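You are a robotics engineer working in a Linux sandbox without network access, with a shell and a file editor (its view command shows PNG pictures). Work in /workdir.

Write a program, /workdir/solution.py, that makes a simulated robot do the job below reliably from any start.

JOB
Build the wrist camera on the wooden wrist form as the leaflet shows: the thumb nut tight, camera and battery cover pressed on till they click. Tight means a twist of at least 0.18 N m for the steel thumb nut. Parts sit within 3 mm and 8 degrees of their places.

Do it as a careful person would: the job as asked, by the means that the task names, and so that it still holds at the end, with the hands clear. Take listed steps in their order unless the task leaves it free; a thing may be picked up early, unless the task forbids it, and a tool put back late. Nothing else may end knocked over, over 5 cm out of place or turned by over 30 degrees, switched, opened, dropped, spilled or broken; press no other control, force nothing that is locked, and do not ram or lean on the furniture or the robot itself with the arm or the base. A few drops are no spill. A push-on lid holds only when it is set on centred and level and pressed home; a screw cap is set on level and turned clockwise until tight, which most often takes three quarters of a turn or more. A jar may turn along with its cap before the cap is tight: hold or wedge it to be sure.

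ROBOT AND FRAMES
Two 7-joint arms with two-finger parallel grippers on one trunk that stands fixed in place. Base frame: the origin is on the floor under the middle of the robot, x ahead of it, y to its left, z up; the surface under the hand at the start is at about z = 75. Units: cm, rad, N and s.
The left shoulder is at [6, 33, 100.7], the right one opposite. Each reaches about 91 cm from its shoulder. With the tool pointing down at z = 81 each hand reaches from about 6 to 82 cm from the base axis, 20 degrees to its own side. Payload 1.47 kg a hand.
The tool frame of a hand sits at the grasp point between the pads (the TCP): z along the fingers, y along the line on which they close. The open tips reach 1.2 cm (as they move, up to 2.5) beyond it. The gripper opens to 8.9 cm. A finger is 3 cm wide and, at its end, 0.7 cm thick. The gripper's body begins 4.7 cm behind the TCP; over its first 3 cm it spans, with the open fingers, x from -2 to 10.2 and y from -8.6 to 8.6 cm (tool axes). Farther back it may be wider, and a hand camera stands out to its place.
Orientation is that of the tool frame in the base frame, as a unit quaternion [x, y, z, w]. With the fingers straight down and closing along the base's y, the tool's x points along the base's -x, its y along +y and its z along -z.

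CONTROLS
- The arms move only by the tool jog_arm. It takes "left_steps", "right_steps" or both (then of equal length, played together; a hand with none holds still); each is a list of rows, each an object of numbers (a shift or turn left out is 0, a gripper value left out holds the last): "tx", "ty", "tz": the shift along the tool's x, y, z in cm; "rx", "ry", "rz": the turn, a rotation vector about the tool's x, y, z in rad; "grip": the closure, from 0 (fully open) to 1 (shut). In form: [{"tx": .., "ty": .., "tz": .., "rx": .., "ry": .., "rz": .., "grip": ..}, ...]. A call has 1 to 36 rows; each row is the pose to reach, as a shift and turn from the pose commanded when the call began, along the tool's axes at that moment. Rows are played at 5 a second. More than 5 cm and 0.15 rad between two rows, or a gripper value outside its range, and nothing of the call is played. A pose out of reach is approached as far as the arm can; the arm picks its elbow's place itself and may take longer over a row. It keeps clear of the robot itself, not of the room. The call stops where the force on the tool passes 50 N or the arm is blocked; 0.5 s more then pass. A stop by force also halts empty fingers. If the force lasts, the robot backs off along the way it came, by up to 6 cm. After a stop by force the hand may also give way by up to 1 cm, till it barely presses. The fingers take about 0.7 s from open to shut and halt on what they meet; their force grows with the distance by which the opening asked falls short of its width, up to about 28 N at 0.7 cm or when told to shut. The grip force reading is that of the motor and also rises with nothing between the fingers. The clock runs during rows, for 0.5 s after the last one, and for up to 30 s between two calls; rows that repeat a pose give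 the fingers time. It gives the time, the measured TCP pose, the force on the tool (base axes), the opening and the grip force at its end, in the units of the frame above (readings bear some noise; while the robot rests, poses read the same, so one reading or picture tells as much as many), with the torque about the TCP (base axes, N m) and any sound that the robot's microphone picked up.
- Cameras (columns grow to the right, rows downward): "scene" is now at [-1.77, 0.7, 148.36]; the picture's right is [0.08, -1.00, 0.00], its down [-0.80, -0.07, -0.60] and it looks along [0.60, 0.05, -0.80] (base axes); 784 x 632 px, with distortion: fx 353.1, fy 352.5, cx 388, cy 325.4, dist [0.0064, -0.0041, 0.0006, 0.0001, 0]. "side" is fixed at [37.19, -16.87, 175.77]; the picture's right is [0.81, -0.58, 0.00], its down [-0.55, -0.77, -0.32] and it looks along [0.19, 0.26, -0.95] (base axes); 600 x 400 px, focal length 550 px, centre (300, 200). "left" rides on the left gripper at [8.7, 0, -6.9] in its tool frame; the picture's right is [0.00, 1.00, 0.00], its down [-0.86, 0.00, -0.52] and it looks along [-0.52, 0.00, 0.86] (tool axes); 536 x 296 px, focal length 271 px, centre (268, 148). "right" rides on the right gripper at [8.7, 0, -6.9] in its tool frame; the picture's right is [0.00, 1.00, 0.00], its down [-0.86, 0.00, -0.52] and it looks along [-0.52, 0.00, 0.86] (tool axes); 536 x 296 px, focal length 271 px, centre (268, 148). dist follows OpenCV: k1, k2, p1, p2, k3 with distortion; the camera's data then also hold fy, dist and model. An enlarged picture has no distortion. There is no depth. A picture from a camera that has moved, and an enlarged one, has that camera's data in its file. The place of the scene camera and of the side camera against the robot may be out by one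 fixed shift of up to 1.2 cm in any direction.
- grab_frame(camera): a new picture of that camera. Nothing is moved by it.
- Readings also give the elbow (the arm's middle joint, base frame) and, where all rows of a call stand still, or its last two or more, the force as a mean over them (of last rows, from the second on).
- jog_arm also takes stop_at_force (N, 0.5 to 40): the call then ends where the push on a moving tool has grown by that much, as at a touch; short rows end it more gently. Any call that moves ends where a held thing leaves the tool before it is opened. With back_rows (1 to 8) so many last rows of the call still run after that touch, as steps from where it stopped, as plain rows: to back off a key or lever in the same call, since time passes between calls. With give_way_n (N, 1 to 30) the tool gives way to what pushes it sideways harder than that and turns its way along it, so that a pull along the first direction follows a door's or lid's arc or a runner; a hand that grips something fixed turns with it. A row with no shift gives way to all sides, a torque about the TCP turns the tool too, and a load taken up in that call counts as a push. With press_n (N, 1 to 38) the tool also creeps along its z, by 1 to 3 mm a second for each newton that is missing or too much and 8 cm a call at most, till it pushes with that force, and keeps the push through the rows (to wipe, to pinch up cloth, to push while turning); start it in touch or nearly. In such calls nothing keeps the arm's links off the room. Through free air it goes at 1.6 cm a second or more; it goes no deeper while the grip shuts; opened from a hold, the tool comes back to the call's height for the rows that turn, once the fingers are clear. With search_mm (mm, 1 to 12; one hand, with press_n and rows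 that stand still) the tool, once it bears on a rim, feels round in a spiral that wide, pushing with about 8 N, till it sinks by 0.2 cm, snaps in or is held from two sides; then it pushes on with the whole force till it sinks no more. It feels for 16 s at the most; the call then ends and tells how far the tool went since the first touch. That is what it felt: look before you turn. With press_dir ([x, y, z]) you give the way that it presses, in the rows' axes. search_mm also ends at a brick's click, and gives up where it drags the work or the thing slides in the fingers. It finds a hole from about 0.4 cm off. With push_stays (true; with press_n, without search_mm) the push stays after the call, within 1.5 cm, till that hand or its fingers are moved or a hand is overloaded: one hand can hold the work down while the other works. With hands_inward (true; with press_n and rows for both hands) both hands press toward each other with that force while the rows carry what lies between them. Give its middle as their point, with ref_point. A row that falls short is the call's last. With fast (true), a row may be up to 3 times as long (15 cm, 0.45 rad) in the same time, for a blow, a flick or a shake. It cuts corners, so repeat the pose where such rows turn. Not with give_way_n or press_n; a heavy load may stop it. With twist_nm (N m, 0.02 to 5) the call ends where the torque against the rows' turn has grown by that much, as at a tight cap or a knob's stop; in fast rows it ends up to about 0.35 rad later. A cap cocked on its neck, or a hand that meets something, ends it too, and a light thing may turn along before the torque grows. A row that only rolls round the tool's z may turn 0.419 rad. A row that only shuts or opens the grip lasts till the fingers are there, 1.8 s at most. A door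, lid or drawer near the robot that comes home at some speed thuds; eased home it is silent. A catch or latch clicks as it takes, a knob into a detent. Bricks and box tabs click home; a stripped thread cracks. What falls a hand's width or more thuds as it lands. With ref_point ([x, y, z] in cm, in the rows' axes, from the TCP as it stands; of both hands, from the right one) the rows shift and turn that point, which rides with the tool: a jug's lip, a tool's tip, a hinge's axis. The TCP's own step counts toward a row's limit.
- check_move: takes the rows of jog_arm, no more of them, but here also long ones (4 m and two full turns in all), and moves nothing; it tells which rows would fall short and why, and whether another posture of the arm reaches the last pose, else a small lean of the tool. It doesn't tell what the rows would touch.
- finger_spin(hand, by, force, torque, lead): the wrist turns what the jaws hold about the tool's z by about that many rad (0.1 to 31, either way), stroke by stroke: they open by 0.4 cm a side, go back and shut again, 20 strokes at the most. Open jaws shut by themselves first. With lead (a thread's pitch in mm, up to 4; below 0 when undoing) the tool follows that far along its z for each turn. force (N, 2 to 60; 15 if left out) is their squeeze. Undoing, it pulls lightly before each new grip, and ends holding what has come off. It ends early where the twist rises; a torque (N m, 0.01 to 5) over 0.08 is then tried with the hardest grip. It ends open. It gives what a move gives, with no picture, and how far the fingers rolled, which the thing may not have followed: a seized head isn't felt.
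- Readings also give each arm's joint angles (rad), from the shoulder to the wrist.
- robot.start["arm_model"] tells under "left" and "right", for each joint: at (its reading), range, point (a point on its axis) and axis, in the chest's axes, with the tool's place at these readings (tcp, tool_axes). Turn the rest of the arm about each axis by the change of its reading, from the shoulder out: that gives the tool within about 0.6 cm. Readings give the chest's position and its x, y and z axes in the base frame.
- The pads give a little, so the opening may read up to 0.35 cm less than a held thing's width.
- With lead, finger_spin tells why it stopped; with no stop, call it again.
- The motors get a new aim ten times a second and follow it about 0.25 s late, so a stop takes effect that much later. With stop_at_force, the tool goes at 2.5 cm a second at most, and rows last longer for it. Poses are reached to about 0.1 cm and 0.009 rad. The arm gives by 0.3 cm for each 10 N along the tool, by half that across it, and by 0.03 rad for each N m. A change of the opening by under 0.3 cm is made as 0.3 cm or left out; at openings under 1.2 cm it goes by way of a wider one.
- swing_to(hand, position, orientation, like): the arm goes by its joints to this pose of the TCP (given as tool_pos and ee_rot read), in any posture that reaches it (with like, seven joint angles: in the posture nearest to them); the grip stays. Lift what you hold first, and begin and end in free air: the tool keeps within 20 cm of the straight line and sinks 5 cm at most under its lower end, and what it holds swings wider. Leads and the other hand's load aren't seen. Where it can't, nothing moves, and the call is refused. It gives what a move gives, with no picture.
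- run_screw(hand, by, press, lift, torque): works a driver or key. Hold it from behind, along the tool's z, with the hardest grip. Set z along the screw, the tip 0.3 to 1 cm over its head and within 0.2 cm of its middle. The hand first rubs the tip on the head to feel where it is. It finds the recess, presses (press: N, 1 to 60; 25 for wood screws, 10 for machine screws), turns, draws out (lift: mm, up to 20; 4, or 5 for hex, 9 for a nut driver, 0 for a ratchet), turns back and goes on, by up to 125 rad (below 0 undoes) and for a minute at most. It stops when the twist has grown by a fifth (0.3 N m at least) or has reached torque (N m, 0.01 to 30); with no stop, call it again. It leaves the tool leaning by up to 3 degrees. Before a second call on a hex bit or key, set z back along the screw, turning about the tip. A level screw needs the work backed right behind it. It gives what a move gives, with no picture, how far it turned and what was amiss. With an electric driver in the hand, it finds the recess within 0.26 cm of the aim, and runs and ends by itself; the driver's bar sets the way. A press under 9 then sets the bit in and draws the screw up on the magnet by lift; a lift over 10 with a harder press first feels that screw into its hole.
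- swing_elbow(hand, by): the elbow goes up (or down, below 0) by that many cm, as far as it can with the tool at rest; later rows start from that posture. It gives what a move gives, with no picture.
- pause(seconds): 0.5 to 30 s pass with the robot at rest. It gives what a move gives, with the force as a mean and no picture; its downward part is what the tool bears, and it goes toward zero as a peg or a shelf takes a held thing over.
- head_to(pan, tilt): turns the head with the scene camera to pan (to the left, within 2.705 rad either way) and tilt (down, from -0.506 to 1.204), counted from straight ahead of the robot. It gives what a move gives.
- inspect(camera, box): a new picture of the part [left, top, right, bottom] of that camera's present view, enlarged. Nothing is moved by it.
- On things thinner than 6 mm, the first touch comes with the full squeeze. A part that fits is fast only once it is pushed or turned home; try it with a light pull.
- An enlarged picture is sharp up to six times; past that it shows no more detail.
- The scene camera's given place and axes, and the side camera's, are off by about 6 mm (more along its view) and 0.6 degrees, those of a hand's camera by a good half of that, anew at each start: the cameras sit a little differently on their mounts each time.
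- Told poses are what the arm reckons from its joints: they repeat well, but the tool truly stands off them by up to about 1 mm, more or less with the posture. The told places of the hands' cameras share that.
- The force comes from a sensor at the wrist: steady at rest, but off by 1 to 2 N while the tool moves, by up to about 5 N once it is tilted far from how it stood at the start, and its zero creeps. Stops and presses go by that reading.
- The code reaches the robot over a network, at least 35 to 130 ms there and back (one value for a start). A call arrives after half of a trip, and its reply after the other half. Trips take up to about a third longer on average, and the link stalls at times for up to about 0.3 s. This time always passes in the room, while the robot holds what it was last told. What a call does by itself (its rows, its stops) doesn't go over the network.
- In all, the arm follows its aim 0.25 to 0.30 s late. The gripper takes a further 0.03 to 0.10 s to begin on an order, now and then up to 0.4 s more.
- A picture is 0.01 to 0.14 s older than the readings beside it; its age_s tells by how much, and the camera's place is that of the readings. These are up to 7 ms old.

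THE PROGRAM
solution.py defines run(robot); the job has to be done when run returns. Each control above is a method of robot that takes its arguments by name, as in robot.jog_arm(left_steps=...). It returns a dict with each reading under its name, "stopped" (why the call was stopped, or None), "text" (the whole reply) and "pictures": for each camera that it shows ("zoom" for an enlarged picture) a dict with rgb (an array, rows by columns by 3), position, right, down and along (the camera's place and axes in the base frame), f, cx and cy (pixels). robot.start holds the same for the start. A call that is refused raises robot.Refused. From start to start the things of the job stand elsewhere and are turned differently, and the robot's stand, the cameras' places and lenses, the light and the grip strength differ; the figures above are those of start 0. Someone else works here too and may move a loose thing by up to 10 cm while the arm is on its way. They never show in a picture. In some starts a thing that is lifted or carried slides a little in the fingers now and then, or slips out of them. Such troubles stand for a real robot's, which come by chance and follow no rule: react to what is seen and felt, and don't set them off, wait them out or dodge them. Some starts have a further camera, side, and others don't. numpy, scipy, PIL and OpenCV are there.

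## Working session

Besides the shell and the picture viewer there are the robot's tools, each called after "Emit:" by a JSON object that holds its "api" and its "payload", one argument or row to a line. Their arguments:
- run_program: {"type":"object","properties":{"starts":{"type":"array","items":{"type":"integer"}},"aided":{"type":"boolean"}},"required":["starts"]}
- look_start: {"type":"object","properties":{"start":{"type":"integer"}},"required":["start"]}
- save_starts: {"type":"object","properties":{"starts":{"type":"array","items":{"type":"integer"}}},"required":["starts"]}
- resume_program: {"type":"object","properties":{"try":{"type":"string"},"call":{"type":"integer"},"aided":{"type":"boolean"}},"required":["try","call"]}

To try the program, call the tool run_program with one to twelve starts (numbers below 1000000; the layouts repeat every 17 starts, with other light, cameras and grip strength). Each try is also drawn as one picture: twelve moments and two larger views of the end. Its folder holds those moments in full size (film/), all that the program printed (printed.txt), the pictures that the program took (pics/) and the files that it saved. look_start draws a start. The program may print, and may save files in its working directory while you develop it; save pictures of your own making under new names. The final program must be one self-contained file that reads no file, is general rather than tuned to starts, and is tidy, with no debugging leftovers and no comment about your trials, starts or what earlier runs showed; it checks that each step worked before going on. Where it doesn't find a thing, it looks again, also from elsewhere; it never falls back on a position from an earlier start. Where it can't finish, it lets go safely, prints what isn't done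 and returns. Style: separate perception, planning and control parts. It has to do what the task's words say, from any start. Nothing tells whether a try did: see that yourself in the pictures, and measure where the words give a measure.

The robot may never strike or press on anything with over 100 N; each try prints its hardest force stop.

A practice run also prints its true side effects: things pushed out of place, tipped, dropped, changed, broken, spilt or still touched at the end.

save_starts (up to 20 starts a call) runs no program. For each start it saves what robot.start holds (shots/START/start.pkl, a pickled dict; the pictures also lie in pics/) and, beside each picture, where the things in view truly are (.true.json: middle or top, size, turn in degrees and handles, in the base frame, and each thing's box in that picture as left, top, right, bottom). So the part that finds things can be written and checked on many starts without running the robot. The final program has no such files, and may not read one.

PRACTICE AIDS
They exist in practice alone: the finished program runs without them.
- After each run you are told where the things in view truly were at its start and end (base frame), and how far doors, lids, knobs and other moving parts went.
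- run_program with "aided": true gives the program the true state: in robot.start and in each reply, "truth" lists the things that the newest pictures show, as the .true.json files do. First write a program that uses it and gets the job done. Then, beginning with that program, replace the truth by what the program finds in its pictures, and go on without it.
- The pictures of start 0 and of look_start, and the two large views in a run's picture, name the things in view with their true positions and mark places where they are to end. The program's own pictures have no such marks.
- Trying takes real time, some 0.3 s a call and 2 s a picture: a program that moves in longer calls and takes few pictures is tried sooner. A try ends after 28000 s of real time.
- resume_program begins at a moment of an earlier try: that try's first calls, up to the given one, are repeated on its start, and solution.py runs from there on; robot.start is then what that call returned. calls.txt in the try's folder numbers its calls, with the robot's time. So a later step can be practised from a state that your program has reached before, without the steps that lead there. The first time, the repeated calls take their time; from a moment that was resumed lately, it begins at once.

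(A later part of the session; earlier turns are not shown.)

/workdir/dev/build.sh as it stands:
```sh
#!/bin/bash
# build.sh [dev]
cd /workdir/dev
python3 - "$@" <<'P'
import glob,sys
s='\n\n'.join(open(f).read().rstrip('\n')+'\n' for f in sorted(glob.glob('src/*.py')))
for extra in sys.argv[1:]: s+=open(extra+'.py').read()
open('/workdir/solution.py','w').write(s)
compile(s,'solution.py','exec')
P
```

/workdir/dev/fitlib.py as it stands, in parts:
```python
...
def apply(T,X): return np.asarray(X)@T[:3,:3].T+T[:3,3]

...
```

```bash
cd /workdir/dev; cat > nuttest.py <<'E'
import numpy as np
from scipy.spatial.transform import Rotation as R
def run(robot):
    def truth(cam):
        return {t['name']:t for t in robot.grab_frame(camera=cam).get('truth') or []}
    c=truth('scene')['steel thumb nut']['centre']
    H='left' if c[1]>0 else 'right'
    r=robot.swing_to(hand=H,position=[c[0]-6,c[1],104.0],orientation=[0,1,0,0],like=[0.5 if H=='right' else 0.5,0.3,0,1.6,0,1.3,-2.5])
    def go(p,n,**k):
        nonlocal r
        M=R.from_quat(r[H+'_ee_rot']); d=M.inv().apply(np.array(p)-r[H+'_tool_pos']); w=(M.inv()*R.from_quat([0,1,0,0])).as_rotvec()
        rows=[dict(zip(('tx','ty','tz','rx','ry','rz'),(np.r_[d,w]*min(1,(i+1)/n)).tolist()),grip=0.55) for i in range(n+2)]
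        r=robot.jog_arm(**{H+'_steps':rows},**k)
    go([c[0],c[1],91],8); go([c[0],c[1],87.7],10,stop_at_force=6); go([c[0],c[1],87.7],1)
    m0=r[H+'_ft_torque'][2]
    r=robot.jog_arm(**{H+'_steps':[{'grip':1.0}]}); print('closed',r[H+'_tool_pos'],r[H+'_width'])
    out=[]
    for i in range(9):
        T=truth(H); y=lambda k:T[k]['yaw'] if k in T else None
        out.append(f"{r[H+'_ft_torque'][2]-m0:.2f}Nm nut{y('steel thumb nut')} blk{y('marker block')}")
        r=robot.jog_arm(**{H+'_steps':[{'rz':0.015}]})
    print(' | '.join(out))
E
cp nuttest.py ../solution.py
```

```text
(no output)
```

Emit:
{"api": "resume_program", "payload": {
  "try": "039_start118",
  "call": 556,
  "aided": true
}}

```text
start 118: the program ran to its end; ended at 922 s after 24 calls; force stops 0; side effects: wc nut is still touched; picture: runs/040_start118/film.png
truly, at the start (base frame, cm): wrist cuff middle [73.8, -2.6, 79.4], turned 126.0 degrees; camera bracket middle [62.3, 23.0, 75.8], turned 178.0 degrees; marker block middle [48.0, 7.1, 76.6], turned 139.0 degrees; camera battery middle [40.7, -33.4, 76.3], turned -28.0 degrees; steel thumb nut middle [72.8, -10.1, 75.7], turned -158.0 degrees; camera body middle [62.6, -21.9, 76.7], turned 21.0 degrees; battery cover middle [53.3, -22.9, 75.8], turned -127.0 degrees
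truly, at the end (base frame, cm): wrist cuff middle [63.5, -3.0, 81.6], turned 88.0 degrees; camera bracket middle [63.5, -6.7, 82.0], turned -91.0 degrees; marker block middle [63.5, -3.0, 83.3], turned -91.0 degrees; steel thumb nut middle [63.5, -3.0, 85.6], turned -39.0 degrees; camera body middle [63.1, -10.1, 83.4], turned -91.0 degrees; battery cover middle [63.5, -10.1, 85.7], turned 89.0 degrees; leaflet middle [91.8, 2.2, 88.3], turned -88.0 degrees; cooler fan middle [33.5, 55.0, 75.6], turned -100.0 degrees; drive card middle [45.0, 52.3, 77.1], turned 0.0 degrees; memory stick middle [45.0, 55.9, 77.4], turned -90.0 degrees; card holder middle [45.0, 58.5, 76.0], turned -90.0 degrees; heat sink middle [33.5, 65.0, 76.0], turned -84.0 degrees; black thumb nut middle [55.0, 53.5, 75.7], turned 90.0 degrees; charging box lid middle [67.5, -44.5, 76.7], turned 0.0 degrees; black thumb nut middle [60.5, 53.5, 75.7], turned 90.0 degrees
closed [63.46, -3.03, 87.66] 2.77
-0.01Nm nut-37.0 blk-91.0 | 0.22Nm nut-37.0 blk-91.0 | 0.26Nm nut-37.0 blk-91.0 | 0.28Nm nut-38.0 blk-91.0 | 0.28Nm nut-38.0 blk-91.0 | 0.27Nm nut-38.0 blk-91.0 | 0.27Nm nut-38.0 blk-91.0 | 0.25Nm nut-39.0 blk-91.0 | 0.25Nm nut-39.0 blk-91.0
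```

Emit:
{"api": "resume_program", "payload": {
  "try": "038_start59",
  "call": 581,
  "aided": true
}}

```text
start 59: the program ran to its end; ended at 998 s after 24 calls; force stops 0; side effects: wc nut is still touched; picture: runs/041_start59/film.png
truly, at the start (base frame, cm): wrist cuff middle [52.3, 10.2, 79.4], turned -97.0 degrees; camera bracket middle [66.0, 31.8, 75.8], turned -129.0 degrees; marker block middle [52.2, 37.6, 76.6], turned 101.0 degrees; camera battery middle [58.2, -8.9, 76.3], turned 37.0 degrees; steel thumb nut middle [65.8, 19.7, 75.7], turned -48.0 degrees; camera body middle [73.5, -1.7, 76.7], turned 80.0 degrees; battery cover middle [66.1, -19.6, 75.8], turned 3.0 degrees; charging box middle [62.0, -52.0, 79.1], turned -90.0 degrees
truly, at the end (base frame, cm): wrist cuff middle [63.5, 12.0, 81.6], turned 88.0 degrees; camera bracket middle [63.2, 8.2, 82.0], turned -95.0 degrees; marker block middle [63.5, 12.0, 83.3], turned 86.0 degrees; camera battery middle [62.9, 4.8, 84.7], turned -95.0 degrees; steel thumb nut middle [63.5, 12.0, 85.6], turned 71.0 degrees; camera body middle [62.5, 4.9, 83.5], turned -95.0 degrees; battery cover middle [62.9, 4.8, 85.7], turned 85.0 degrees; leaflet middle [90.8, 10.6, 88.3], turned -90.0 degrees; charging box lid middle [67.5, -29.5, 76.7], turned 0.0 degrees; charging box middle [62.0, -52.0, 79.1], turned -90.0 degrees
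closed [63.5, 11.98, 87.69] 2.73
-0.01Nm nut78.0 blk88.0 | 0.01Nm nut77.0 blk87.0 | 0.03Nm nut76.0 blk86.0 | 0.22Nm nut75.0 blk86.0 | 0.32Nm nut75.0 blk86.0 | 0.35Nm nut74.0 blk86.0 | 0.38Nm nut74.0 blk86.0 | 0.37Nm nut73.0 blk86.0 | 0.41Nm nut72.0 blk86.0
```

Emit:
{"api": "resume_program", "payload": {
  "try": "039_start111",
  "call": 694,
  "aided": true
}}

```text
start 111: the program ran to its end; ended at 1120 s after 24 calls; force stops 0; side effects: wc nut is still touched; picture: runs/042_start111/film.png
truly, at the start (base frame, cm): wrist cuff middle [44.7, 0.2, 79.4], turned -81.0 degrees; camera bracket middle [66.9, 20.4, 75.8], turned 142.0 degrees; marker block middle [33.4, 7.3, 76.6], turned -33.0 degrees; camera battery middle [35.9, -25.2, 76.3], turned 24.0 degrees; steel thumb nut middle [72.9, -5.4, 75.7], turned -61.0 degrees; camera body middle [57.9, -25.2, 76.7], turned -84.0 degrees; battery cover middle [49.9, -13.1, 75.8], turned -122.0 degrees; charging box lid middle [62.5, -39.5, 76.7], turned 0.0 degrees
truly, at the end (base frame, cm): wrist cuff middle [58.5, 2.0, 81.6], turned -91.0 degrees; camera bracket middle [58.3, -1.7, 82.0], turned -93.0 degrees; marker block middle [58.5, 2.1, 83.3], turned -92.0 degrees; camera battery middle [58.2, -5.2, 84.6], turned 87.0 degrees; steel thumb nut middle [58.5, 2.0, 85.6], turned -61.0 degrees; camera body middle [57.8, -5.1, 83.4], turned -93.0 degrees; battery cover middle [58.2, -5.2, 85.7], turned -93.0 degrees; leaflet middle [87.3, 0.0, 88.3], turned -89.0 degrees; charging box lid middle [62.5, -39.5, 76.7], turned 0.0 degrees
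closed [58.44, 2.01, 87.66] 2.81
-0.01Nm nut-58.0 blk-90.0 | 0.03Nm nut-59.0 blk-91.0 | 0.04Nm nut-60.0 blk-91.0 | 0.17Nm nut-60.0 blk-92.0 | 0.18Nm nut-61.0 blk-92.0 | 0.15Nm nut-61.0 blk-92.0 | 0.15Nm nut-61.0 blk-92.0 | 0.15Nm nut-61.0 blk-92.0 | 0.13Nm nut-61.0 blk-92.0
```

```bash
cd /workdir/dev; grep -c finger_spin ../runs/036_start*/calls.txt ../runs/039_start*/calls.txt | tr '\n' ' '; grep -n -B32 -A4 finger_spin ../runs/039_start111/calls.txt | awk '{printf "%s %s %s; ", $1,$2,$4}'; echo; grep -l finger_spin ../runs/03[0-8]*/log.txt | while read f; do echo $f; grep finger_spin $f | cut -c1-420; done
```

```text
../runs/036_start100/calls.txt:0 ../runs/036_start101/calls.txt:0 ../runs/036_start102/calls.txt:0 ../runs/036_start103/calls.txt:0 ../runs/036_start104/calls.txt:0 ../runs/036_start105/calls.txt:0 ../runs/036_start106/calls.txt:0 ../runs/036_start107/calls.txt:0 ../runs/036_start108/calls.txt:0 ../runs/036_start109/calls.txt:0 ../runs/039_start110/calls.txt:0 ../runs/039_start111/calls.txt:0 ../runs/039_start112/calls.txt:0 ../runs/039_start113/calls.txt:0 ../runs/039_start114/calls.txt:0 ../runs/039_start115/calls.txt:0 ../runs/039_start116/calls.txt:0 ../runs/039_start117/calls.txt:0 ../runs/039_start118/calls.txt:0 ../runs/039_start119/calls.txt:0 ../runs/039_start120/calls.txt:0 ../runs/039_start121/calls.txt:0 
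```

```bash
cd /workdir/dev; sed -i "s/for i in range(9):/for i in range(24):/; s/{'rz':0.015}/{'rz':0.025}/" nuttest.py; cp nuttest.py ../solution.py
```

```text
(no output)
```

Emit:
{"api": "resume_program", "payload": {
  "try": "039_start111",
  "call": 694,
  "aided": true
}}

```text
start 111: the program ran to its end; ended at 1133 s after 54 calls; force stops 0; side effects: wc nut is still touched; picture: runs/043_start111/film.png
truly, at the start (base frame, cm): wrist cuff middle [44.7, 0.2, 79.4], turned -81.0 degrees; camera bracket middle [66.9, 20.4, 75.8], turned 142.0 degrees; marker block middle [33.4, 7.3, 76.6], turned -33.0 degrees; camera battery middle [35.9, -25.2, 76.3], turned 24.0 degrees; steel thumb nut middle [72.9, -5.4, 75.7], turned -61.0 degrees; camera body middle [57.9, -25.2, 76.7], turned -84.0 degrees; battery cover middle [49.9, -13.1, 75.8], turned -122.0 degrees; charging box lid middle [62.5, -39.5, 76.7], turned 0.0 degrees
truly, at the end (base frame, cm): wrist cuff middle [58.5, 2.0, 81.6], turned -91.0 degrees; camera bracket middle [58.3, -1.7, 82.0], turned -93.0 degrees; marker block middle [58.5, 2.1, 83.3], turned -92.0 degrees; steel thumb nut middle [58.5, 2.0, 85.6], turned -66.0 degrees; camera body middle [57.8, -5.1, 83.4], turned -93.0 degrees; battery cover middle [58.2, -5.2, 85.7], turned -93.0 degrees; leaflet middle [87.3, 0.0, 88.3], turned -89.0 degrees; charging box lid middle [62.5, -39.5, 76.7], turned 0.0 degrees
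closed [58.46, 2.03, 87.71] 2.81
-0.02Nm nut-58.0 blk-90.0 | 0.05Nm nut-60.0 blk-91.0 | 0.17Nm nut-60.0 blk-92.0 | 0.14Nm nut-61.0 blk-92.0 | 0.12Nm nut-61.0 blk-92.0 | 0.11Nm nut-61.0 blk-92.0 | 0.10Nm nut-61.0 blk-92.0 | 0.10Nm nut-61.0 blk-92.0 | 0.03Nm nut-61.0 blk-92.0 | 0.05Nm nut-61.0 blk-92.0 | 0.15Nm nut-61.0 blk-92.0 | 0.18Nm nut-61.0 blk-92.0 | 0.23Nm nut-61.0 blk-92.0 | 0.28Nm nut-61.0 blk-92.0 | 0.34Nm nut-62.0 blk-92.0 | 0.34Nm nut-63.0 blk-92.0 | 0.39Nm nut-64.0 blk-92.0 | 0.39Nm nut-65.0 blk-92.0 | 0.37Nm nut-65.0 blk-92.0 | 0.30Nm nut-65.0 blk-92.0 | 0.27Nm nut-66.0 blk-92.0 | 0.28Nm nut-66.0 blk-92.0 | 0.25Nm nut-66.0 blk-92.0 | 0.22Nm nut-66.0 blk-92.0
```

```bash
cd /workdir/dev; ./build.sh; cmp ../solution.py sol_039.py && echo same; python3 - <<'E'
import ast,re
s=open('/workdir/solution.py').read(); t=ast.parse(s)
for n in ast.walk(t):
    if isinstance(n,(ast.FunctionDef,ast.ClassDef)) and ast.get_docstring(n) and n.lineno<1600: print(n.name+':',ast.get_docstring(n).replace('\n',' '))
print([l.strip() for l in s.split('\n') if '#' in l and '====' not in l])
print([l.strip() for l in s.split('\n') if 'print(' in l])
E
awk 'length>120{print FILENAME":"FNR": "length}' src/*.py | tr '\n' ' '
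```

```text
same
twist: The pose with this shift and rotation vector.
downward: A tool pose with the fingers straight down; at yaw 0 its camera looks away from the robot.
leaning: A tool's turn about the line on which it closes; above 0 its camera goes up.
turned_about: The pose, turned about an axis of the base frame through the point.
turned_down: The least turn that brings a direction straight down.
way_out: The direction between the pads that is most nearly straight up.
apart: The distance and the angle between two poses.
Shape: Convex solids, which hide things and get in the way, and the edges that show in a picture.
tip_depth: How far the finger tips reach beyond the TCP; they swing on parallel links.
hand_points: Points all over the gripper, its camera and the wrist, in the tool frame.
Grip: Where the pads take a part: a point between them, how far the tips go beyond it, the width held, the room left on each side on the way in, and the directions along which the fingers may close.
Lie: A way to rest on the table: the direction that points down, how many quarter turns that is from upright, and from what angle the part falls into it by itself (None where it stands too shakily to be put so).
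Mark: Points of a face that bears something bright, the face's normal, and a contrast that a plain face lacks.
Tint: A colour against that of the table, as ranges of log(red/green), log(blue/green) and log(green).
Thing: `period` is the turn after which it looks the same; `spot` is a level patch of it (x, y, z, radius) that shows its tint. A part's `seat` is its pose on its `base`, `entry` how far above the seat it first meets what it goes onto, and `rest` how far above the seat it stays until it is screwed or pressed home. Its `twins` are poses, in its own frame, that have the same edges and differ in their `marks` at most.
Camera: What has been learnt about a hand's camera: how it sits on its mount and how it shows the table.
View: One picture of a hand's camera, with the pose of the tool and the opening of the fingers.
visible_edges: The shape's edge points that the view shows: places, pixels, directions in the picture and weights.
Matches: Model points, each with the plane through the camera and the picture's edge next to it.
match_edges: Look for the picture's edges within `reach` cm across the shape's edges.
Fit: `support` is the share of the shape's visible edges that the pictures bear out; `seen` is their amount.
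fit_pose: Move the shape till its edges lie on those of the pictures. `leeway` is how far the guess may be off in shifts along and turns about the axes.
fit_assembly: Refit the form and the parts on it: first as one piece, then each in its own level plane. Gives the fit of each and the support of the whole.
fit_held: The pose of a thing between the pads. It may have slid down since the guess. One picture hardly tells a slide across from that, so such a slide or a turn is believed only where it fits much better.
slid_scores: For each pose, how much of the shape's edges lies near those of the view after each of the shifts, and how much of them shows.
sweep: The best few upright poses that put the thing's spot within the radius of the place.
colour_support: How well the thing's outline is filled with its tint and surrounded by something else.
recognise: The best upright fit of the thing near the place, after how convincing it is from 0 to 1. Until its camera is calibrated, a view may show the table nearer or farther than it is.
reconcile: The correction of the camera's seat that makes its views agree on a thing on the table, and that thing's pose.
calibrate: Find the camera's true seat on its mount together with the pose of a thing seen from all sides.
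mark_evidence: Above 0 where the views show the part's marks, below 0 where they show plain faces instead.
right_way_round: The pose, or the twin that the part's marks speak for, and whether they settle it. Where they do not, the one that is most nearly upright.
telling_pixels: Where the part's tint can only be the part's own: not on the fingers, nor on known things of a like tint.
TintGauge: Tells how well a part's silhouette is filled with its tint in a view, for many shifts at once.
all_turns: Turns of the part about its middle that cover every way in which it may have fallen.
filling_poses: Rough poses near the place in which the part covers most of what shows its tint.
pin_down: The best fit of the part near the place, however it may lie, on the table or on the known things.
stray_places: Places where the views agree on something of the part's tint and size that the known things do not explain, the likeliest first.
shares_round: From the running sums of a mask and of a part of it: the mask's share of the square round each point, and the part's share of that.
TableMap: Wide views laid out on the table as seen from above: where it is bare and where leaflets stand.
assign: From (rating, thing, pose) sightings the best pose of each thing, no two in one place.
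Setback: A step did not work; it may be tried again.
NoWay: The arm cannot get to a pose.
Kinematics: One arm's joints, from the robot's own arm model.
between: Evenly spaced poses along the straight way to the end; the tool turns by about `turn` about the vertical.
sits_at: Whether the part's middle is within the distance of where it would be at the place, and it is turned alike.
Scene: Where the things are known to be, and where those that are missing were last.
Transfer: A hand takes the part with the tool at `grasp` (in the part's frame) and brings it to `target`: its seat, or else a free place on the table from which it can be taken better.
off_table: Whether the finger tips stay just clear of the table, and the rest of the hand well clear.
grasps: Ways to take the part as it lies: their cost, the grip and the tool's pose in the part's frame. The pads may take it less deeply or near their edge, where the table leaves no more room.
releases: Ways to leave the held part on the table so many quarter turns from upright: their cost, the lie, and how the part is turned as it is let go, which may be a little short of the lie.
line: An edge; with a radius, one flank of a round rod along this line.
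finish: Spread sample points along the edges and find the faces of the solids.
sparse: The same shape with fewer sample points.
gap: How far each point is outside the shape (a lower bound; below 0 inside).
hides: Which points the shape, grown by the margin, hides from the eye.
like: Of the poses in which it looks as in this one, the one turned most nearly like the model.
grounded: The pose, shifted so that the middle is over the place and the lowest point on the table.
lie_in: The way in which it rests on the table in this pose, or None.
settled: The pose, set exactly onto the table if it rests there. A round thing's y is laid level first.
scale: Pixels per cm at the point.
shows: Which points are in the picture and not behind the fingers or the other (shape, pose) pairs.
logs: The picture on a log scale, so that dark edges count too: lightly and more strongly smoothed.
ridges: Thin edges: their strength from 0 to 1 and the direction across them, in eighths of a half turn.
edge_maps: For each of eight directions, how near a pixel is to an edge that runs that way.
slopes: How the misses change as the points shift and turn about the origin.
scores: The pose has the part's middle at the place.
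laid_out: For each cell at this height, whether the view shows it, and whether in the tint.
note_leaflets: Only for views from before the building, since the pale parts on the form would pass for paper.
leaflet_gap: How far the points are in front of the leaflets, which lean back.
cluttered: Which points are low above cells that are not known to be bare.
candidates: Places where the view shows a patch of a thing's tint and size, each with the things it may be.
forward: The tool's pose and the Jacobian of its shift and turn.
roll: About the angle of the last joint with the tool pointing down.
turn_between: The tool's turn about the vertical from one pose to the other, the way that the wrist can go.
posture: Joint angles with the elbow up that reach the pose, or None.
strain: How awkward the pose is for the arm: 0 when it is easy, infinite when it is out of reach.
drawn_in: The pose, moved toward the shoulder by at least so much and as far as needed to reach it.
put: Note where a part was found, which may be on its seat.
out_of_line: The angle by which a part on the bracket's tray stands anticlockwise of the form's middle line.
outlying: Whether any of the points is low above the table far to the side, where other work may stand.
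headroom: How far the open fingers must come up to be clear above the part in this pose.
effort: The cost of having the open fingers round the part in this pose, and of coming from `lift` above.
to_seat: The cheapest transfer straight from the pose to the seat, after its cost.
free_places: A few bare places on the table in front of the robot, well apart, the nearest first.
to_table: The cheapest transfer, after its cost, that leaves the part on a free place so many quarter turns from upright. `holds` yields the cost, the hand, the grip and the grasp, `onward` the cost of going on from a pose.
relay: The cheapest transfer from the pose to the table, after its cost; see `to_table`.
toward_seat: The next transfer of a part that stands upright. It goes onto its seat with an upright tool if it can.
toward_upright: The next transfer of a part that has fallen over or lies on other things: one that leaves it more nearly upright on the table, or else one after which that can be done.
on_seat: A transfer that takes hold of a part that is already on its seat.
put_aside: The transfer, changed so that it ends on a free place of the table.
clear_height: How far the points must rise to be clear of the table and of all known things.
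stroke: The tool's pose on the seated nut from which it can best turn clockwise, and by what angle.
low_way: As much of the way to the end as the points (in the tool frame) can go without rising: over bare table.
route: Poses from start to end that keep the points (in the tool frame) clear: up, across and down. The tool leans strongly only above the two ends.
aloft: A pose of the upright tool high above the table and well short of the leaflets, near the given one.
viewpoints: Tool poses all round the point from which the hand's camera has it well in view. The ring gives their turns, their heights and how slantingly they look.
['# Geometry', '# Shapes of the things. Each has its origin under its middle (the bracket: under its middle', '# hole; the form: under the middle of the wrist), with z up.', '# Perception: pictures in, poses out. Nothing here moves the robot.', '# Planning: poses in, choices out. Nothing here moves the robot.', "# Control: one arm's moves, gripper and camera.", '# The job', '# ---- getting about ----', '# ---- finding things ----', '# ---- taking and leaving a part ----', '# ---- fitting a part ----', '# ---- the whole ----']
['print(f"Setback: {setback}.")', 'print("Not fitted: " + ", ".join(missing) + "." if missing else "The wrist camera is built.")']
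src/20_models.py:290: 123 src/20_models.py:380: 122 src/20_models.py:405: 125 src/20_models.py:417: 123 src/20_models.py:418: 124 src/20_models.py:434: 125 src/30_perception.py:56: 123 src/30_perception.py:210: 130 src/30_perception.py:217: 123 src/30_perception.py:265: 122 src/30_perception.py:324: 124 src/30_perception.py:445: 129 src/30_perception.py:457: 123 src/30_perception.py:461: 121 src/40_planning.py:264: 121 src/40_planning.py:273: 121 src/40_planning.py:321: 123 src/40_planning.py:327: 124 src/40_planning.py:337: 123 src/40_planning.py:344: 122 src/40_planning.py:370: 129 src/40_planning.py:380: 122 src/40_planning.py:390: 124 src/60_job.py:138: 123 src/60_job.py:264: 121 src/60_job.py:458: 123 
```

Emit:
{"api": "run_program", "payload": {
  "starts": [122,123,124,125,126,127,128,129,130,131,132,133]
}}

```text
start 122: the program ran to its end; ended at 937 s after 556 calls; force stops 0; side effects: none; picture: runs/044_start122/film.png
truly, at the start (base frame, cm): wrist cuff middle [71.9, 6.1, 79.4], turned -178.0 degrees; camera bracket middle [77.5, 22.8, 75.8], turned 39.0 degrees; marker block middle [65.2, 21.5, 76.6], turned -171.0 degrees; camera battery middle [51.3, -14.7, 76.3], turned 160.0 degrees; steel thumb nut middle [55.3, -4.0, 75.7], turned -117.0 degrees; camera body middle [75.9, -11.7, 76.7], turned -108.0 degrees; battery cover middle [70.7, -24.6, 75.8], turned -146.0 degrees; drive card middle [45.0, 52.3, 77.1], turned 0.0 degrees
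truly, at the end (base frame, cm): wrist cuff middle [63.4, -3.0, 81.6], turned 90.0 degrees; camera bracket middle [63.4, -6.7, 82.0], turned -91.0 degrees; marker block middle [63.5, -2.9, 83.3], turned 89.0 degrees; camera battery middle [63.4, -10.1, 84.6], turned -91.0 degrees; steel thumb nut middle [63.4, -3.0, 85.6], turned -38.0 degrees; camera body middle [63.0, -10.1, 83.4], turned -91.0 degrees; battery cover middle [63.4, -10.1, 85.7], turned 89.0 degrees; cooler fan middle [33.5, 55.0, 75.6], turned -100.0 degrees; drive card middle [45.0, 52.3, 77.1], turned 0.0 degrees; memory stick middle [45.0, 55.9, 77.4], turned -90.0 degrees; card holder middle [45.0, 58.5, 76.0], turned -90.0 degrees; heat sink middle [33.5, 65.0, 76.0], turned -84.0 degrees; black thumb nut middle [55.0, 53.5, 75.7], turned 90.0 degrees; black thumb nut middle [60.5, 53.5, 75.7], turned 90.0 degrees
Setback: the marker block no longer lies where it did.
Setback: the thumb nut slipped out of the fingers.
The wrist camera is built.

start 123: the program ran to its end; ended at 774 s after 497 calls; force stops 0; side effects: none; picture: runs/044_start123/film.png
truly, at the start (base frame, cm): wrist cuff middle [51.1, -0.5, 79.4], turned -153.0 degrees; camera bracket middle [68.8, 13.7, 75.8], turned -91.0 degrees; marker block middle [59.1, 11.7, 76.6], turned -50.0 degrees; camera battery middle [44.1, -28.7, 76.3], turned -122.0 degrees; steel thumb nut middle [66.0, -32.1, 75.7], turned -49.0 degrees; camera body middle [63.0, 1.2, 76.7], turned 138.0 degrees; battery cover middle [43.9, -15.4, 75.8], turned -81.0 degrees
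truly, at the end (base frame, cm): wrist cuff middle [63.4, -8.0, 81.6], turned 91.0 degrees; camera bracket middle [63.4, -11.8, 82.0], turned -91.0 degrees; marker block middle [63.5, -8.0, 83.3], turned -90.0 degrees; camera battery middle [63.4, -15.2, 84.6], turned 89.0 degrees; steel thumb nut middle [63.4, -8.0, 85.6], turned -12.0 degrees; camera body middle [63.1, -15.2, 83.4], turned -91.0 degrees; battery cover middle [63.4, -15.2, 85.7], turned -91.0 degrees; cooler fan middle [33.5, 50.0, 75.6], turned -100.0 degrees; drive card middle [45.0, 47.3, 77.1], turned 0.0 degrees; memory stick middle [45.0, 50.9, 77.4], turned -90.0 degrees; card holder middle [45.0, 53.5, 76.0], turned -90.0 degrees; heat sink middle [33.5, 60.0, 76.0], turned -84.0 degrees; black thumb nut middle [55.0, 48.5, 75.7], turned 90.0 degrees; black thumb nut middle [60.5, 48.5, 75.7], turned 90.0 degrees
Setback: the camera bracket slipped out of the fingers.
The wrist camera is built.

start 124: the program ran to its end; ended at 648 s after 459 calls; force stops 0; side effects: none; picture: runs/044_start124/film.png
truly, at the start (base frame, cm): wrist cuff middle [59.2, 27.1, 79.4], turned -73.0 degrees; camera bracket middle [49.1, 14.8, 75.8], turned -137.0 degrees; marker block middle [74.3, 35.1, 76.6], turned 129.0 degrees; camera battery middle [61.5, 19.0, 76.3], turned 100.0 degrees; steel thumb nut middle [47.6, 2.6, 75.7], turned 28.0 degrees; camera body middle [49.7, -22.5, 76.7], turned 168.0 degrees; battery cover middle [59.5, -22.8, 75.8], turned 14.0 degrees
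truly, at the end (base frame, cm): wrist cuff middle [63.4, 7.0, 81.6], turned -90.0 degrees; camera bracket middle [63.4, 3.2, 82.0], turned -90.0 degrees; marker block middle [63.4, 7.0, 83.3], turned 90.0 degrees; camera battery middle [63.4, -0.2, 84.6], turned -90.0 degrees; steel thumb nut middle [63.4, 7.0, 85.6], turned 121.0 degrees; camera body middle [63.1, -0.2, 83.4], turned -90.0 degrees; battery cover middle [63.4, -0.2, 85.7], turned 90.0 degrees; drive card middle [45.0, 62.3, 77.1], turned 0.0 degrees; cooler fan middle [33.5, 65.0, 75.6], turned -100.0 degrees; memory stick middle [45.0, 65.9, 77.4], turned -90.0 degrees; card holder middle [45.0, 68.5, 76.0], turned -90.0 degrees
The wrist camera is built.

start 125: the program ran to its end; ended at 656 s after 470 calls; force stops 0; side effects: none; picture: runs/044_start125/film.png
truly, at the start (base frame, cm): wrist cuff middle [71.5, -20.9, 79.4], turned 141.0 degrees; camera bracket middle [43.0, 4.7, 75.8], turned -129.0 degrees; marker block middle [49.2, 15.8, 76.6], turned -179.0 degrees; camera battery middle [52.1, -28.7, 76.3], turned -92.0 degrees; steel thumb nut middle [71.9, -31.6, 75.7], turned 101.0 degrees; camera body middle [48.1, -8.5, 76.7], turned 83.0 degrees; battery cover middle [56.8, -17.4, 75.8], turned -58.0 degrees; charging box lid middle [62.5, -44.5, 76.7], turned 0.0 degrees
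truly, at the end (base frame, cm): wrist cuff middle [58.4, -3.0, 81.6], turned 91.0 degrees; camera bracket middle [58.4, -6.7, 82.0], turned -91.0 degrees; marker block middle [58.5, -3.0, 83.3], turned 89.0 degrees; camera battery middle [58.3, -10.2, 84.6], turned 89.0 degrees; steel thumb nut middle [58.4, -3.0, 85.6], turned 105.0 degrees; camera body middle [58.0, -10.2, 83.4], turned -91.0 degrees; battery cover middle [58.3, -10.2, 85.7], turned 89.0 degrees; drive card middle [40.0, 52.3, 77.1], turned 0.0 degrees; cooler fan middle [28.5, 55.0, 75.6], turned -100.0 degrees; memory stick middle [40.0, 55.9, 77.4], turned -90.0 degrees; card holder middle [40.0, 58.5, 76.0], turned -90.0 degrees; black thumb nut middle [50.0, 53.5, 75.7], turned 90.0 degrees; heat sink middle [28.5, 65.0, 76.0], turned -84.0 degrees; black thumb nut middle [55.5, 53.5, 75.7], turned 90.0 degrees; charging box lid middle [62.5, -44.5, 76.7], turned 0.0 degrees
The wrist camera is built.

start 126: the program ran to its end; ended at 798 s after 502 calls; force stops 0; side effects: none; picture: runs/044_start126/film.png
truly, at the start (base frame, cm): wrist cuff middle [52.0, -1.3, 79.4], turned -90.0 degrees; camera bracket middle [55.4, 13.1, 75.8], turned 160.0 degrees; marker block middle [66.1, 21.4, 76.6], turned 177.0 degrees; camera battery middle [59.4, -16.8, 76.3], turned -141.0 degrees; steel thumb nut middle [57.9, -1.2, 75.7], turned -30.0 degrees; camera body middle [75.5, 13.2, 76.7], turned -1.0 degrees; battery cover middle [58.7, -24.4, 75.8], turned 122.0 degrees
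truly, at the end (base frame, cm): wrist cuff middle [68.5, 2.0, 81.6], turned -89.0 degrees; camera bracket middle [68.4, -1.8, 82.0], turned -91.0 degrees; marker block middle [68.5, 2.0, 83.3], turned 89.0 degrees; camera battery middle [68.3, -5.2, 84.6], turned 89.0 degrees; steel thumb nut middle [68.5, 2.0, 85.6], turned -34.0 degrees; camera body middle [68.0, -5.2, 83.4], turned -91.0 degrees; battery cover middle [68.3, -5.2, 85.7], turned -91.0 degrees; cooler fan middle [38.5, 60.0, 75.6], turned -100.0 degrees; drive card middle [50.0, 57.3, 77.1], turned 0.0 degrees; memory stick middle [50.0, 60.9, 77.4], turned -90.0 degrees; card holder middle [50.0, 63.5, 76.0], turned -90.0 degrees; heat sink middle [38.5, 70.0, 76.0], turned -84.0 degrees
Setback: the camera body slipped out of the fingers.
The wrist camera is built.

start 127: the program ran to its end; ended at 1021 s after 604 calls; force stops 0; side effects: none; picture: runs/044_start127/film.png
truly, at the start (base frame, cm): wrist cuff middle [52.3, 10.2, 79.4], turned -97.0 degrees; camera bracket middle [66.0, 31.8, 75.8], turned -129.0 degrees; marker block middle [52.2, 37.6, 76.6], turned 101.0 degrees; camera battery middle [58.2, -8.9, 76.3], turned 37.0 degrees; steel thumb nut middle [65.8, 19.7, 75.7], turned -48.0 degrees; camera body middle [73.5, -1.7, 76.7], turned 80.0 degrees; battery cover middle [66.1, -19.6, 75.8], turned 3.0 degrees
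truly, at the end (base frame, cm): wrist cuff middle [63.4, 12.0, 81.6], turned 91.0 degrees; camera bracket middle [63.4, 8.3, 82.0], turned -90.0 degrees; marker block middle [63.4, 12.1, 83.3], turned 90.0 degrees; camera battery middle [63.4, 4.9, 84.6], turned -90.0 degrees; steel thumb nut middle [63.4, 12.0, 85.6], turned -46.0 degrees; camera body middle [63.1, 4.9, 83.4], turned -90.0 degrees; battery cover middle [63.4, 4.9, 85.7], turned -90.0 degrees; cooler fan middle [33.5, 70.0, 75.6], turned -100.0 degrees; charging box middle [62.0, -52.0, 79.1], turned -90.0 degrees
Setback: the battery slipped out of the fingers.
Setback: the battery cover slipped out of the fingers.
The wrist camera is built.

start 128: the program ran to its end; ended at 640 s after 457 calls; force stops 0; side effects: none; picture: runs/044_start128/film.png
truly, at the start (base frame, cm): wrist cuff middle [44.7, 0.2, 79.4], turned -81.0 degrees; camera bracket middle [66.9, 20.4, 75.8], turned 142.0 degrees; marker block middle [33.4, 7.3, 76.6], turned -33.0 degrees; camera battery middle [35.9, -25.2, 76.3], turned 24.0 degrees; steel thumb nut middle [72.9, -5.4, 75.7], turned -61.0 degrees; camera body middle [57.9, -25.2, 76.7], turned -84.0 degrees; battery cover middle [49.9, -13.1, 75.8], turned -122.0 degrees; charging box lid middle [62.5, -39.5, 76.7], turned 0.0 degrees
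truly, at the end (base frame, cm): wrist cuff middle [58.4, 2.0, 81.6], turned -90.0 degrees; camera bracket middle [58.4, -1.8, 82.0], turned -90.0 degrees; marker block middle [58.4, 2.0, 83.3], turned -90.0 degrees; camera battery middle [58.4, -5.2, 84.6], turned 90.0 degrees; steel thumb nut middle [58.4, 2.0, 85.6], turned -59.0 degrees; camera body middle [58.1, -5.2, 83.4], turned -90.0 degrees; battery cover middle [58.4, -5.2, 85.7], turned 89.0 degrees; drive card middle [40.0, 57.3, 77.1], turned 0.0 degrees; cooler fan middle [28.5, 60.0, 75.6], turned -100.0 degrees; memory stick middle [40.0, 60.9, 77.4], turned -90.0 degrees; card holder middle [40.0, 63.5, 76.0], turned -90.0 degrees; black thumb nut middle [50.0, 58.5, 75.7], turned 90.0 degrees; heat sink middle [28.5, 70.0, 76.0], turned -84.0 degrees; charging box lid middle [62.5, -39.5, 76.7], turned 0.0 degrees; black thumb nut middle [55.5, 58.5, 75.7], turned 90.0 degrees
The wrist camera is built.

start 129: the program ran to its end; ended at 618 s after 445 calls; force stops 0; side effects: none; picture: runs/044_start129/film.png
truly, at the start (base frame, cm): wrist cuff middle [50.7, 8.2, 79.4], turned -102.0 degrees; camera bracket middle [70.7, 17.1, 75.8], turned 96.0 degrees; marker block middle [49.1, 21.4, 76.6], turned -50.0 degrees; camera battery middle [66.2, -24.7, 76.3], turned -61.0 degrees; steel thumb nut middle [49.6, -24.9, 75.7], turned -71.0 degrees; camera body middle [46.8, -4.1, 76.7], turned -139.0 degrees; battery cover middle [64.0, -13.6, 75.8], turned -149.0 degrees; charging box lid middle [62.5, -39.5, 76.7], turned 0.0 degrees
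truly, at the end (base frame, cm): wrist cuff middle [58.5, 2.0, 81.6], turned -91.0 degrees; camera bracket middle [58.5, -1.8, 82.0], turned -90.0 degrees; marker block middle [58.5, 2.0, 83.3], turned -90.0 degrees; camera battery middle [58.5, -5.2, 84.6], turned 90.0 degrees; steel thumb nut middle [58.5, 2.0, 85.6], turned -68.0 degrees; camera body middle [58.2, -5.2, 83.4], turned -90.0 degrees; battery cover middle [58.5, -5.2, 85.7], turned -90.0 degrees; drive card middle [40.0, 57.3, 77.1], turned 0.0 degrees; cooler fan middle [28.5, 60.0, 75.6], turned -100.0 degrees; memory stick middle [40.0, 60.9, 77.4], turned -90.0 degrees; card holder middle [40.0, 63.5, 76.0], turned -90.0 degrees; black thumb nut middle [50.0, 58.5, 75.7], turned 90.0 degrees; heat sink middle [28.5, 70.0, 76.0], turned -84.0 degrees; charging box lid middle [62.5, -39.5, 76.7], turned 0.0 degrees
The wrist camera is built.

start 130: the program ran to its end; ended at 749 s after 514 calls; force stops 0; side effects: none; picture: runs/044_start130/film.png
truly, at the start (base frame, cm): wrist cuff middle [63.6, 8.8, 79.4], turned -12.0 degrees; camera bracket middle [68.7, 22.5, 75.8], turned 78.0 degrees; marker block middle [53.7, 21.4, 76.6], turned 110.0 degrees; camera battery middle [71.7, -16.9, 76.3], turned 176.0 degrees; steel thumb nut middle [46.8, -7.8, 75.7], turned -57.0 degrees; camera body middle [63.0, -14.6, 76.7], turned 136.0 degrees; battery cover middle [50.8, -20.0, 75.8], turned 156.0 degrees; memory stick middle [40.0, 60.9, 77.4], turned -90.0 degrees; card holder middle [40.0, 63.5, 76.0], turned -90.0 degrees; drive card middle [40.0, 57.3, 77.1], turned 0.0 degrees; black thumb nut middle [50.0, 58.5, 75.7], turned 90.0 degrees; heat sink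 middle [28.5, 70.0, 76.0], turned -84.0 degrees; black thumb nut middle [55.5, 58.5, 75.7], turned 90.0 degrees; computer chassis middle [48.5, 85.0, 79.3], turned -90.0 degrees; main board middle [31.5, 85.0, 77.5], turned -90.0 degrees; leaflet middle [70.8, 85.0, 88.3], turned -90.0 degrees
truly, at the end (base frame, cm): wrist cuff middle [58.5, 2.0, 81.6], turned -89.0 degrees; camera bracket middle [58.5, -1.8, 82.0], turned -90.0 degrees; marker block middle [58.4, 2.0, 83.3], turned 91.0 degrees; camera battery middle [58.6, -5.2, 84.6], turned 90.0 degrees; steel thumb nut middle [58.5, 2.0, 85.6], turned -114.0 degrees; camera body middle [58.2, -5.2, 83.4], turned -90.0 degrees; battery cover middle [58.5, -5.2, 85.7], turned -90.0 degrees; drive card middle [40.0, 57.3, 77.1], turned 0.0 degrees; cooler fan middle [28.5, 60.0, 75.6], turned -100.0 degrees; memory stick middle [40.0, 60.9, 77.4], turned -90.0 degrees; card holder middle [40.0, 63.5, 76.0], turned -90.0 degrees; black thumb nut middle [50.0, 58.5, 75.7], turned 90.0 degrees; heat sink middle [28.5, 70.0, 76.0], turned -84.0 degrees; charging box lid middle [62.5, -39.5, 76.7], turned 0.0 degrees; black thumb nut middle [55.5, 58.5, 75.7], turned 90.0 degrees
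Setback: the battery cover slipped out of the fingers.
The wrist camera is built.

start 131: the program ran to its end; ended at 891 s after 589 calls; force stops 0; side effects: none; picture: runs/044_start131/film.png
truly, at the start (base frame, cm): wrist cuff middle [69.1, -17.5, 79.4], turned -117.0 degrees; camera bracket middle [62.8, 10.5, 75.8], turned -89.0 degrees; marker block middle [53.6, 8.0, 76.6], turned -50.0 degrees; camera battery middle [40.5, -4.1, 76.3], turned 50.0 degrees; steel thumb nut middle [72.8, -0.1, 75.7], turned 129.0 degrees; camera body middle [43.7, -17.9, 76.7], turned -34.0 degrees; battery cover middle [57.2, -34.1, 75.8], turned -129.0 degrees
truly, at the end (base frame, cm): wrist cuff middle [58.5, -3.0, 81.6], turned 89.0 degrees; camera bracket middle [58.6, -6.8, 82.0], turned -89.0 degrees; marker block middle [58.5, -3.0, 83.3], turned -90.0 degrees; camera battery middle [58.7, -10.2, 84.6], turned -90.0 degrees; steel thumb nut middle [58.5, -3.0, 85.6], turned -79.0 degrees; camera body middle [58.3, -10.2, 83.4], turned -89.0 degrees; battery cover middle [58.7, -10.2, 85.7], turned -89.0 degrees; drive card middle [40.0, 52.3, 77.1], turned 0.0 degrees; cooler fan middle [28.5, 55.0, 75.6], turned -100.0 degrees; memory stick middle [40.0, 55.9, 77.4], turned -90.0 degrees; card holder middle [40.0, 58.5, 76.0], turned -90.0 degrees; black thumb nut middle [50.0, 53.5, 75.7], turned 90.0 degrees; heat sink middle [28.5, 65.0, 76.0], turned -84.0 degrees; black thumb nut middle [55.5, 53.5, 75.7], turned 90.0 degrees; charging box lid middle [62.5, -44.5, 76.7], turned 0.0 degrees
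Setback: the wrist cuff slipped out of the fingers.
The wrist camera is built.

start 132: the program ran to its end; ended at 980 s after 596 calls; force stops 0; side effects: none; picture: runs/044_start132/film.png
truly, at the start (base frame, cm): wrist cuff middle [68.3, 11.1, 79.4], turned 160.0 degrees; camera bracket middle [75.6, 33.9, 75.8], turned 112.0 degrees; marker block middle [42.8, 18.6, 76.6], turned -109.0 degrees; camera battery middle [56.4, 24.0, 76.3], turned -51.0 degrees; steel thumb nut middle [56.8, -4.4, 75.7], turned 76.0 degrees; camera body middle [44.0, -1.2, 76.7], turned -179.0 degrees; battery cover middle [51.6, -16.4, 75.8], turned 123.0 degrees; charging box lid middle [62.5, -29.5, 76.7], turned 0.0 degrees
truly, at the end (base frame, cm): wrist cuff middle [58.5, 12.0, 81.6], turned -89.0 degrees; camera bracket middle [58.5, 8.2, 82.0], turned -91.0 degrees; marker block middle [58.5, 12.0, 83.3], turned -91.0 degrees; camera battery middle [58.5, 4.8, 84.6], turned 90.0 degrees; steel thumb nut middle [58.5, 12.0, 85.6], turned 21.0 degrees; camera body middle [58.1, 4.8, 83.4], turned -91.0 degrees; battery cover middle [58.5, 4.8, 85.7], turned -91.0 degrees; charging box middle [57.0, -52.0, 79.1], turned -90.0 degrees; drive card middle [40.0, 67.3, 77.1], turned 0.0 degrees; cooler fan middle [28.5, 70.0, 75.6], turned -100.0 degrees; memory stick middle [40.0, 70.9, 77.4], turned -90.0 degrees; charging box lid middle [62.5, -29.5, 76.7], turned 0.0 degrees
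Setback: the wrist cuff slipped out of the fingers.
Setback: the battery cover slipped out of the fingers.
The wrist camera is built.

start 133: the program ran to its end; ended at 629 s after 436 calls; force stops 0; side effects: none; picture: runs/044_start133/film.png
truly, at the start (base frame, cm): wrist cuff middle [44.7, 13.8, 79.4], turned -145.0 degrees; camera bracket middle [64.0, 18.4, 75.8], turned 80.0 degrees; marker block middle [52.2, 21.6, 76.6], turned -92.0 degrees; camera battery middle [50.2, -9.8, 76.3], turned 4.0 degrees; steel thumb nut middle [70.4, -23.6, 75.7], turned 50.0 degrees; camera body middle [70.8, -8.2, 76.7], turned 31.0 degrees; battery cover middle [56.4, -18.2, 75.8], turned -55.0 degrees
truly, at the end (base frame, cm): wrist cuff middle [58.4, 2.0, 81.6], turned -91.0 degrees; camera bracket middle [58.5, -1.7, 82.0], turned -89.0 degrees; marker block middle [58.4, 2.0, 83.3], turned -90.0 degrees; camera battery middle [58.5, -5.2, 84.6], turned -90.0 degrees; steel thumb nut middle [58.4, 2.0, 85.6], turned 170.0 degrees; camera body middle [58.2, -5.2, 83.4], turned -90.0 degrees; battery cover middle [58.5, -5.2, 85.7], turned -90.0 degrees; drive card middle [40.0, 57.3, 77.1], turned 0.0 degrees; cooler fan middle [28.5, 60.0, 75.6], turned -100.0 degrees; memory stick middle [40.0, 60.9, 77.4], turned -90.0 degrees; card holder middle [40.0, 63.5, 76.0], turned -90.0 degrees; black thumb nut middle [50.0, 58.5, 75.7], turned 90.0 degrees; heat sink middle [28.5, 70.0, 76.0], turned -84.0 degrees; charging box lid middle [62.5, -39.5, 76.7], turned 0.0 degrees; black thumb nut middle [55.5, 58.5, 75.7], turned 90.0 degrees
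The wrist camera is built.
```

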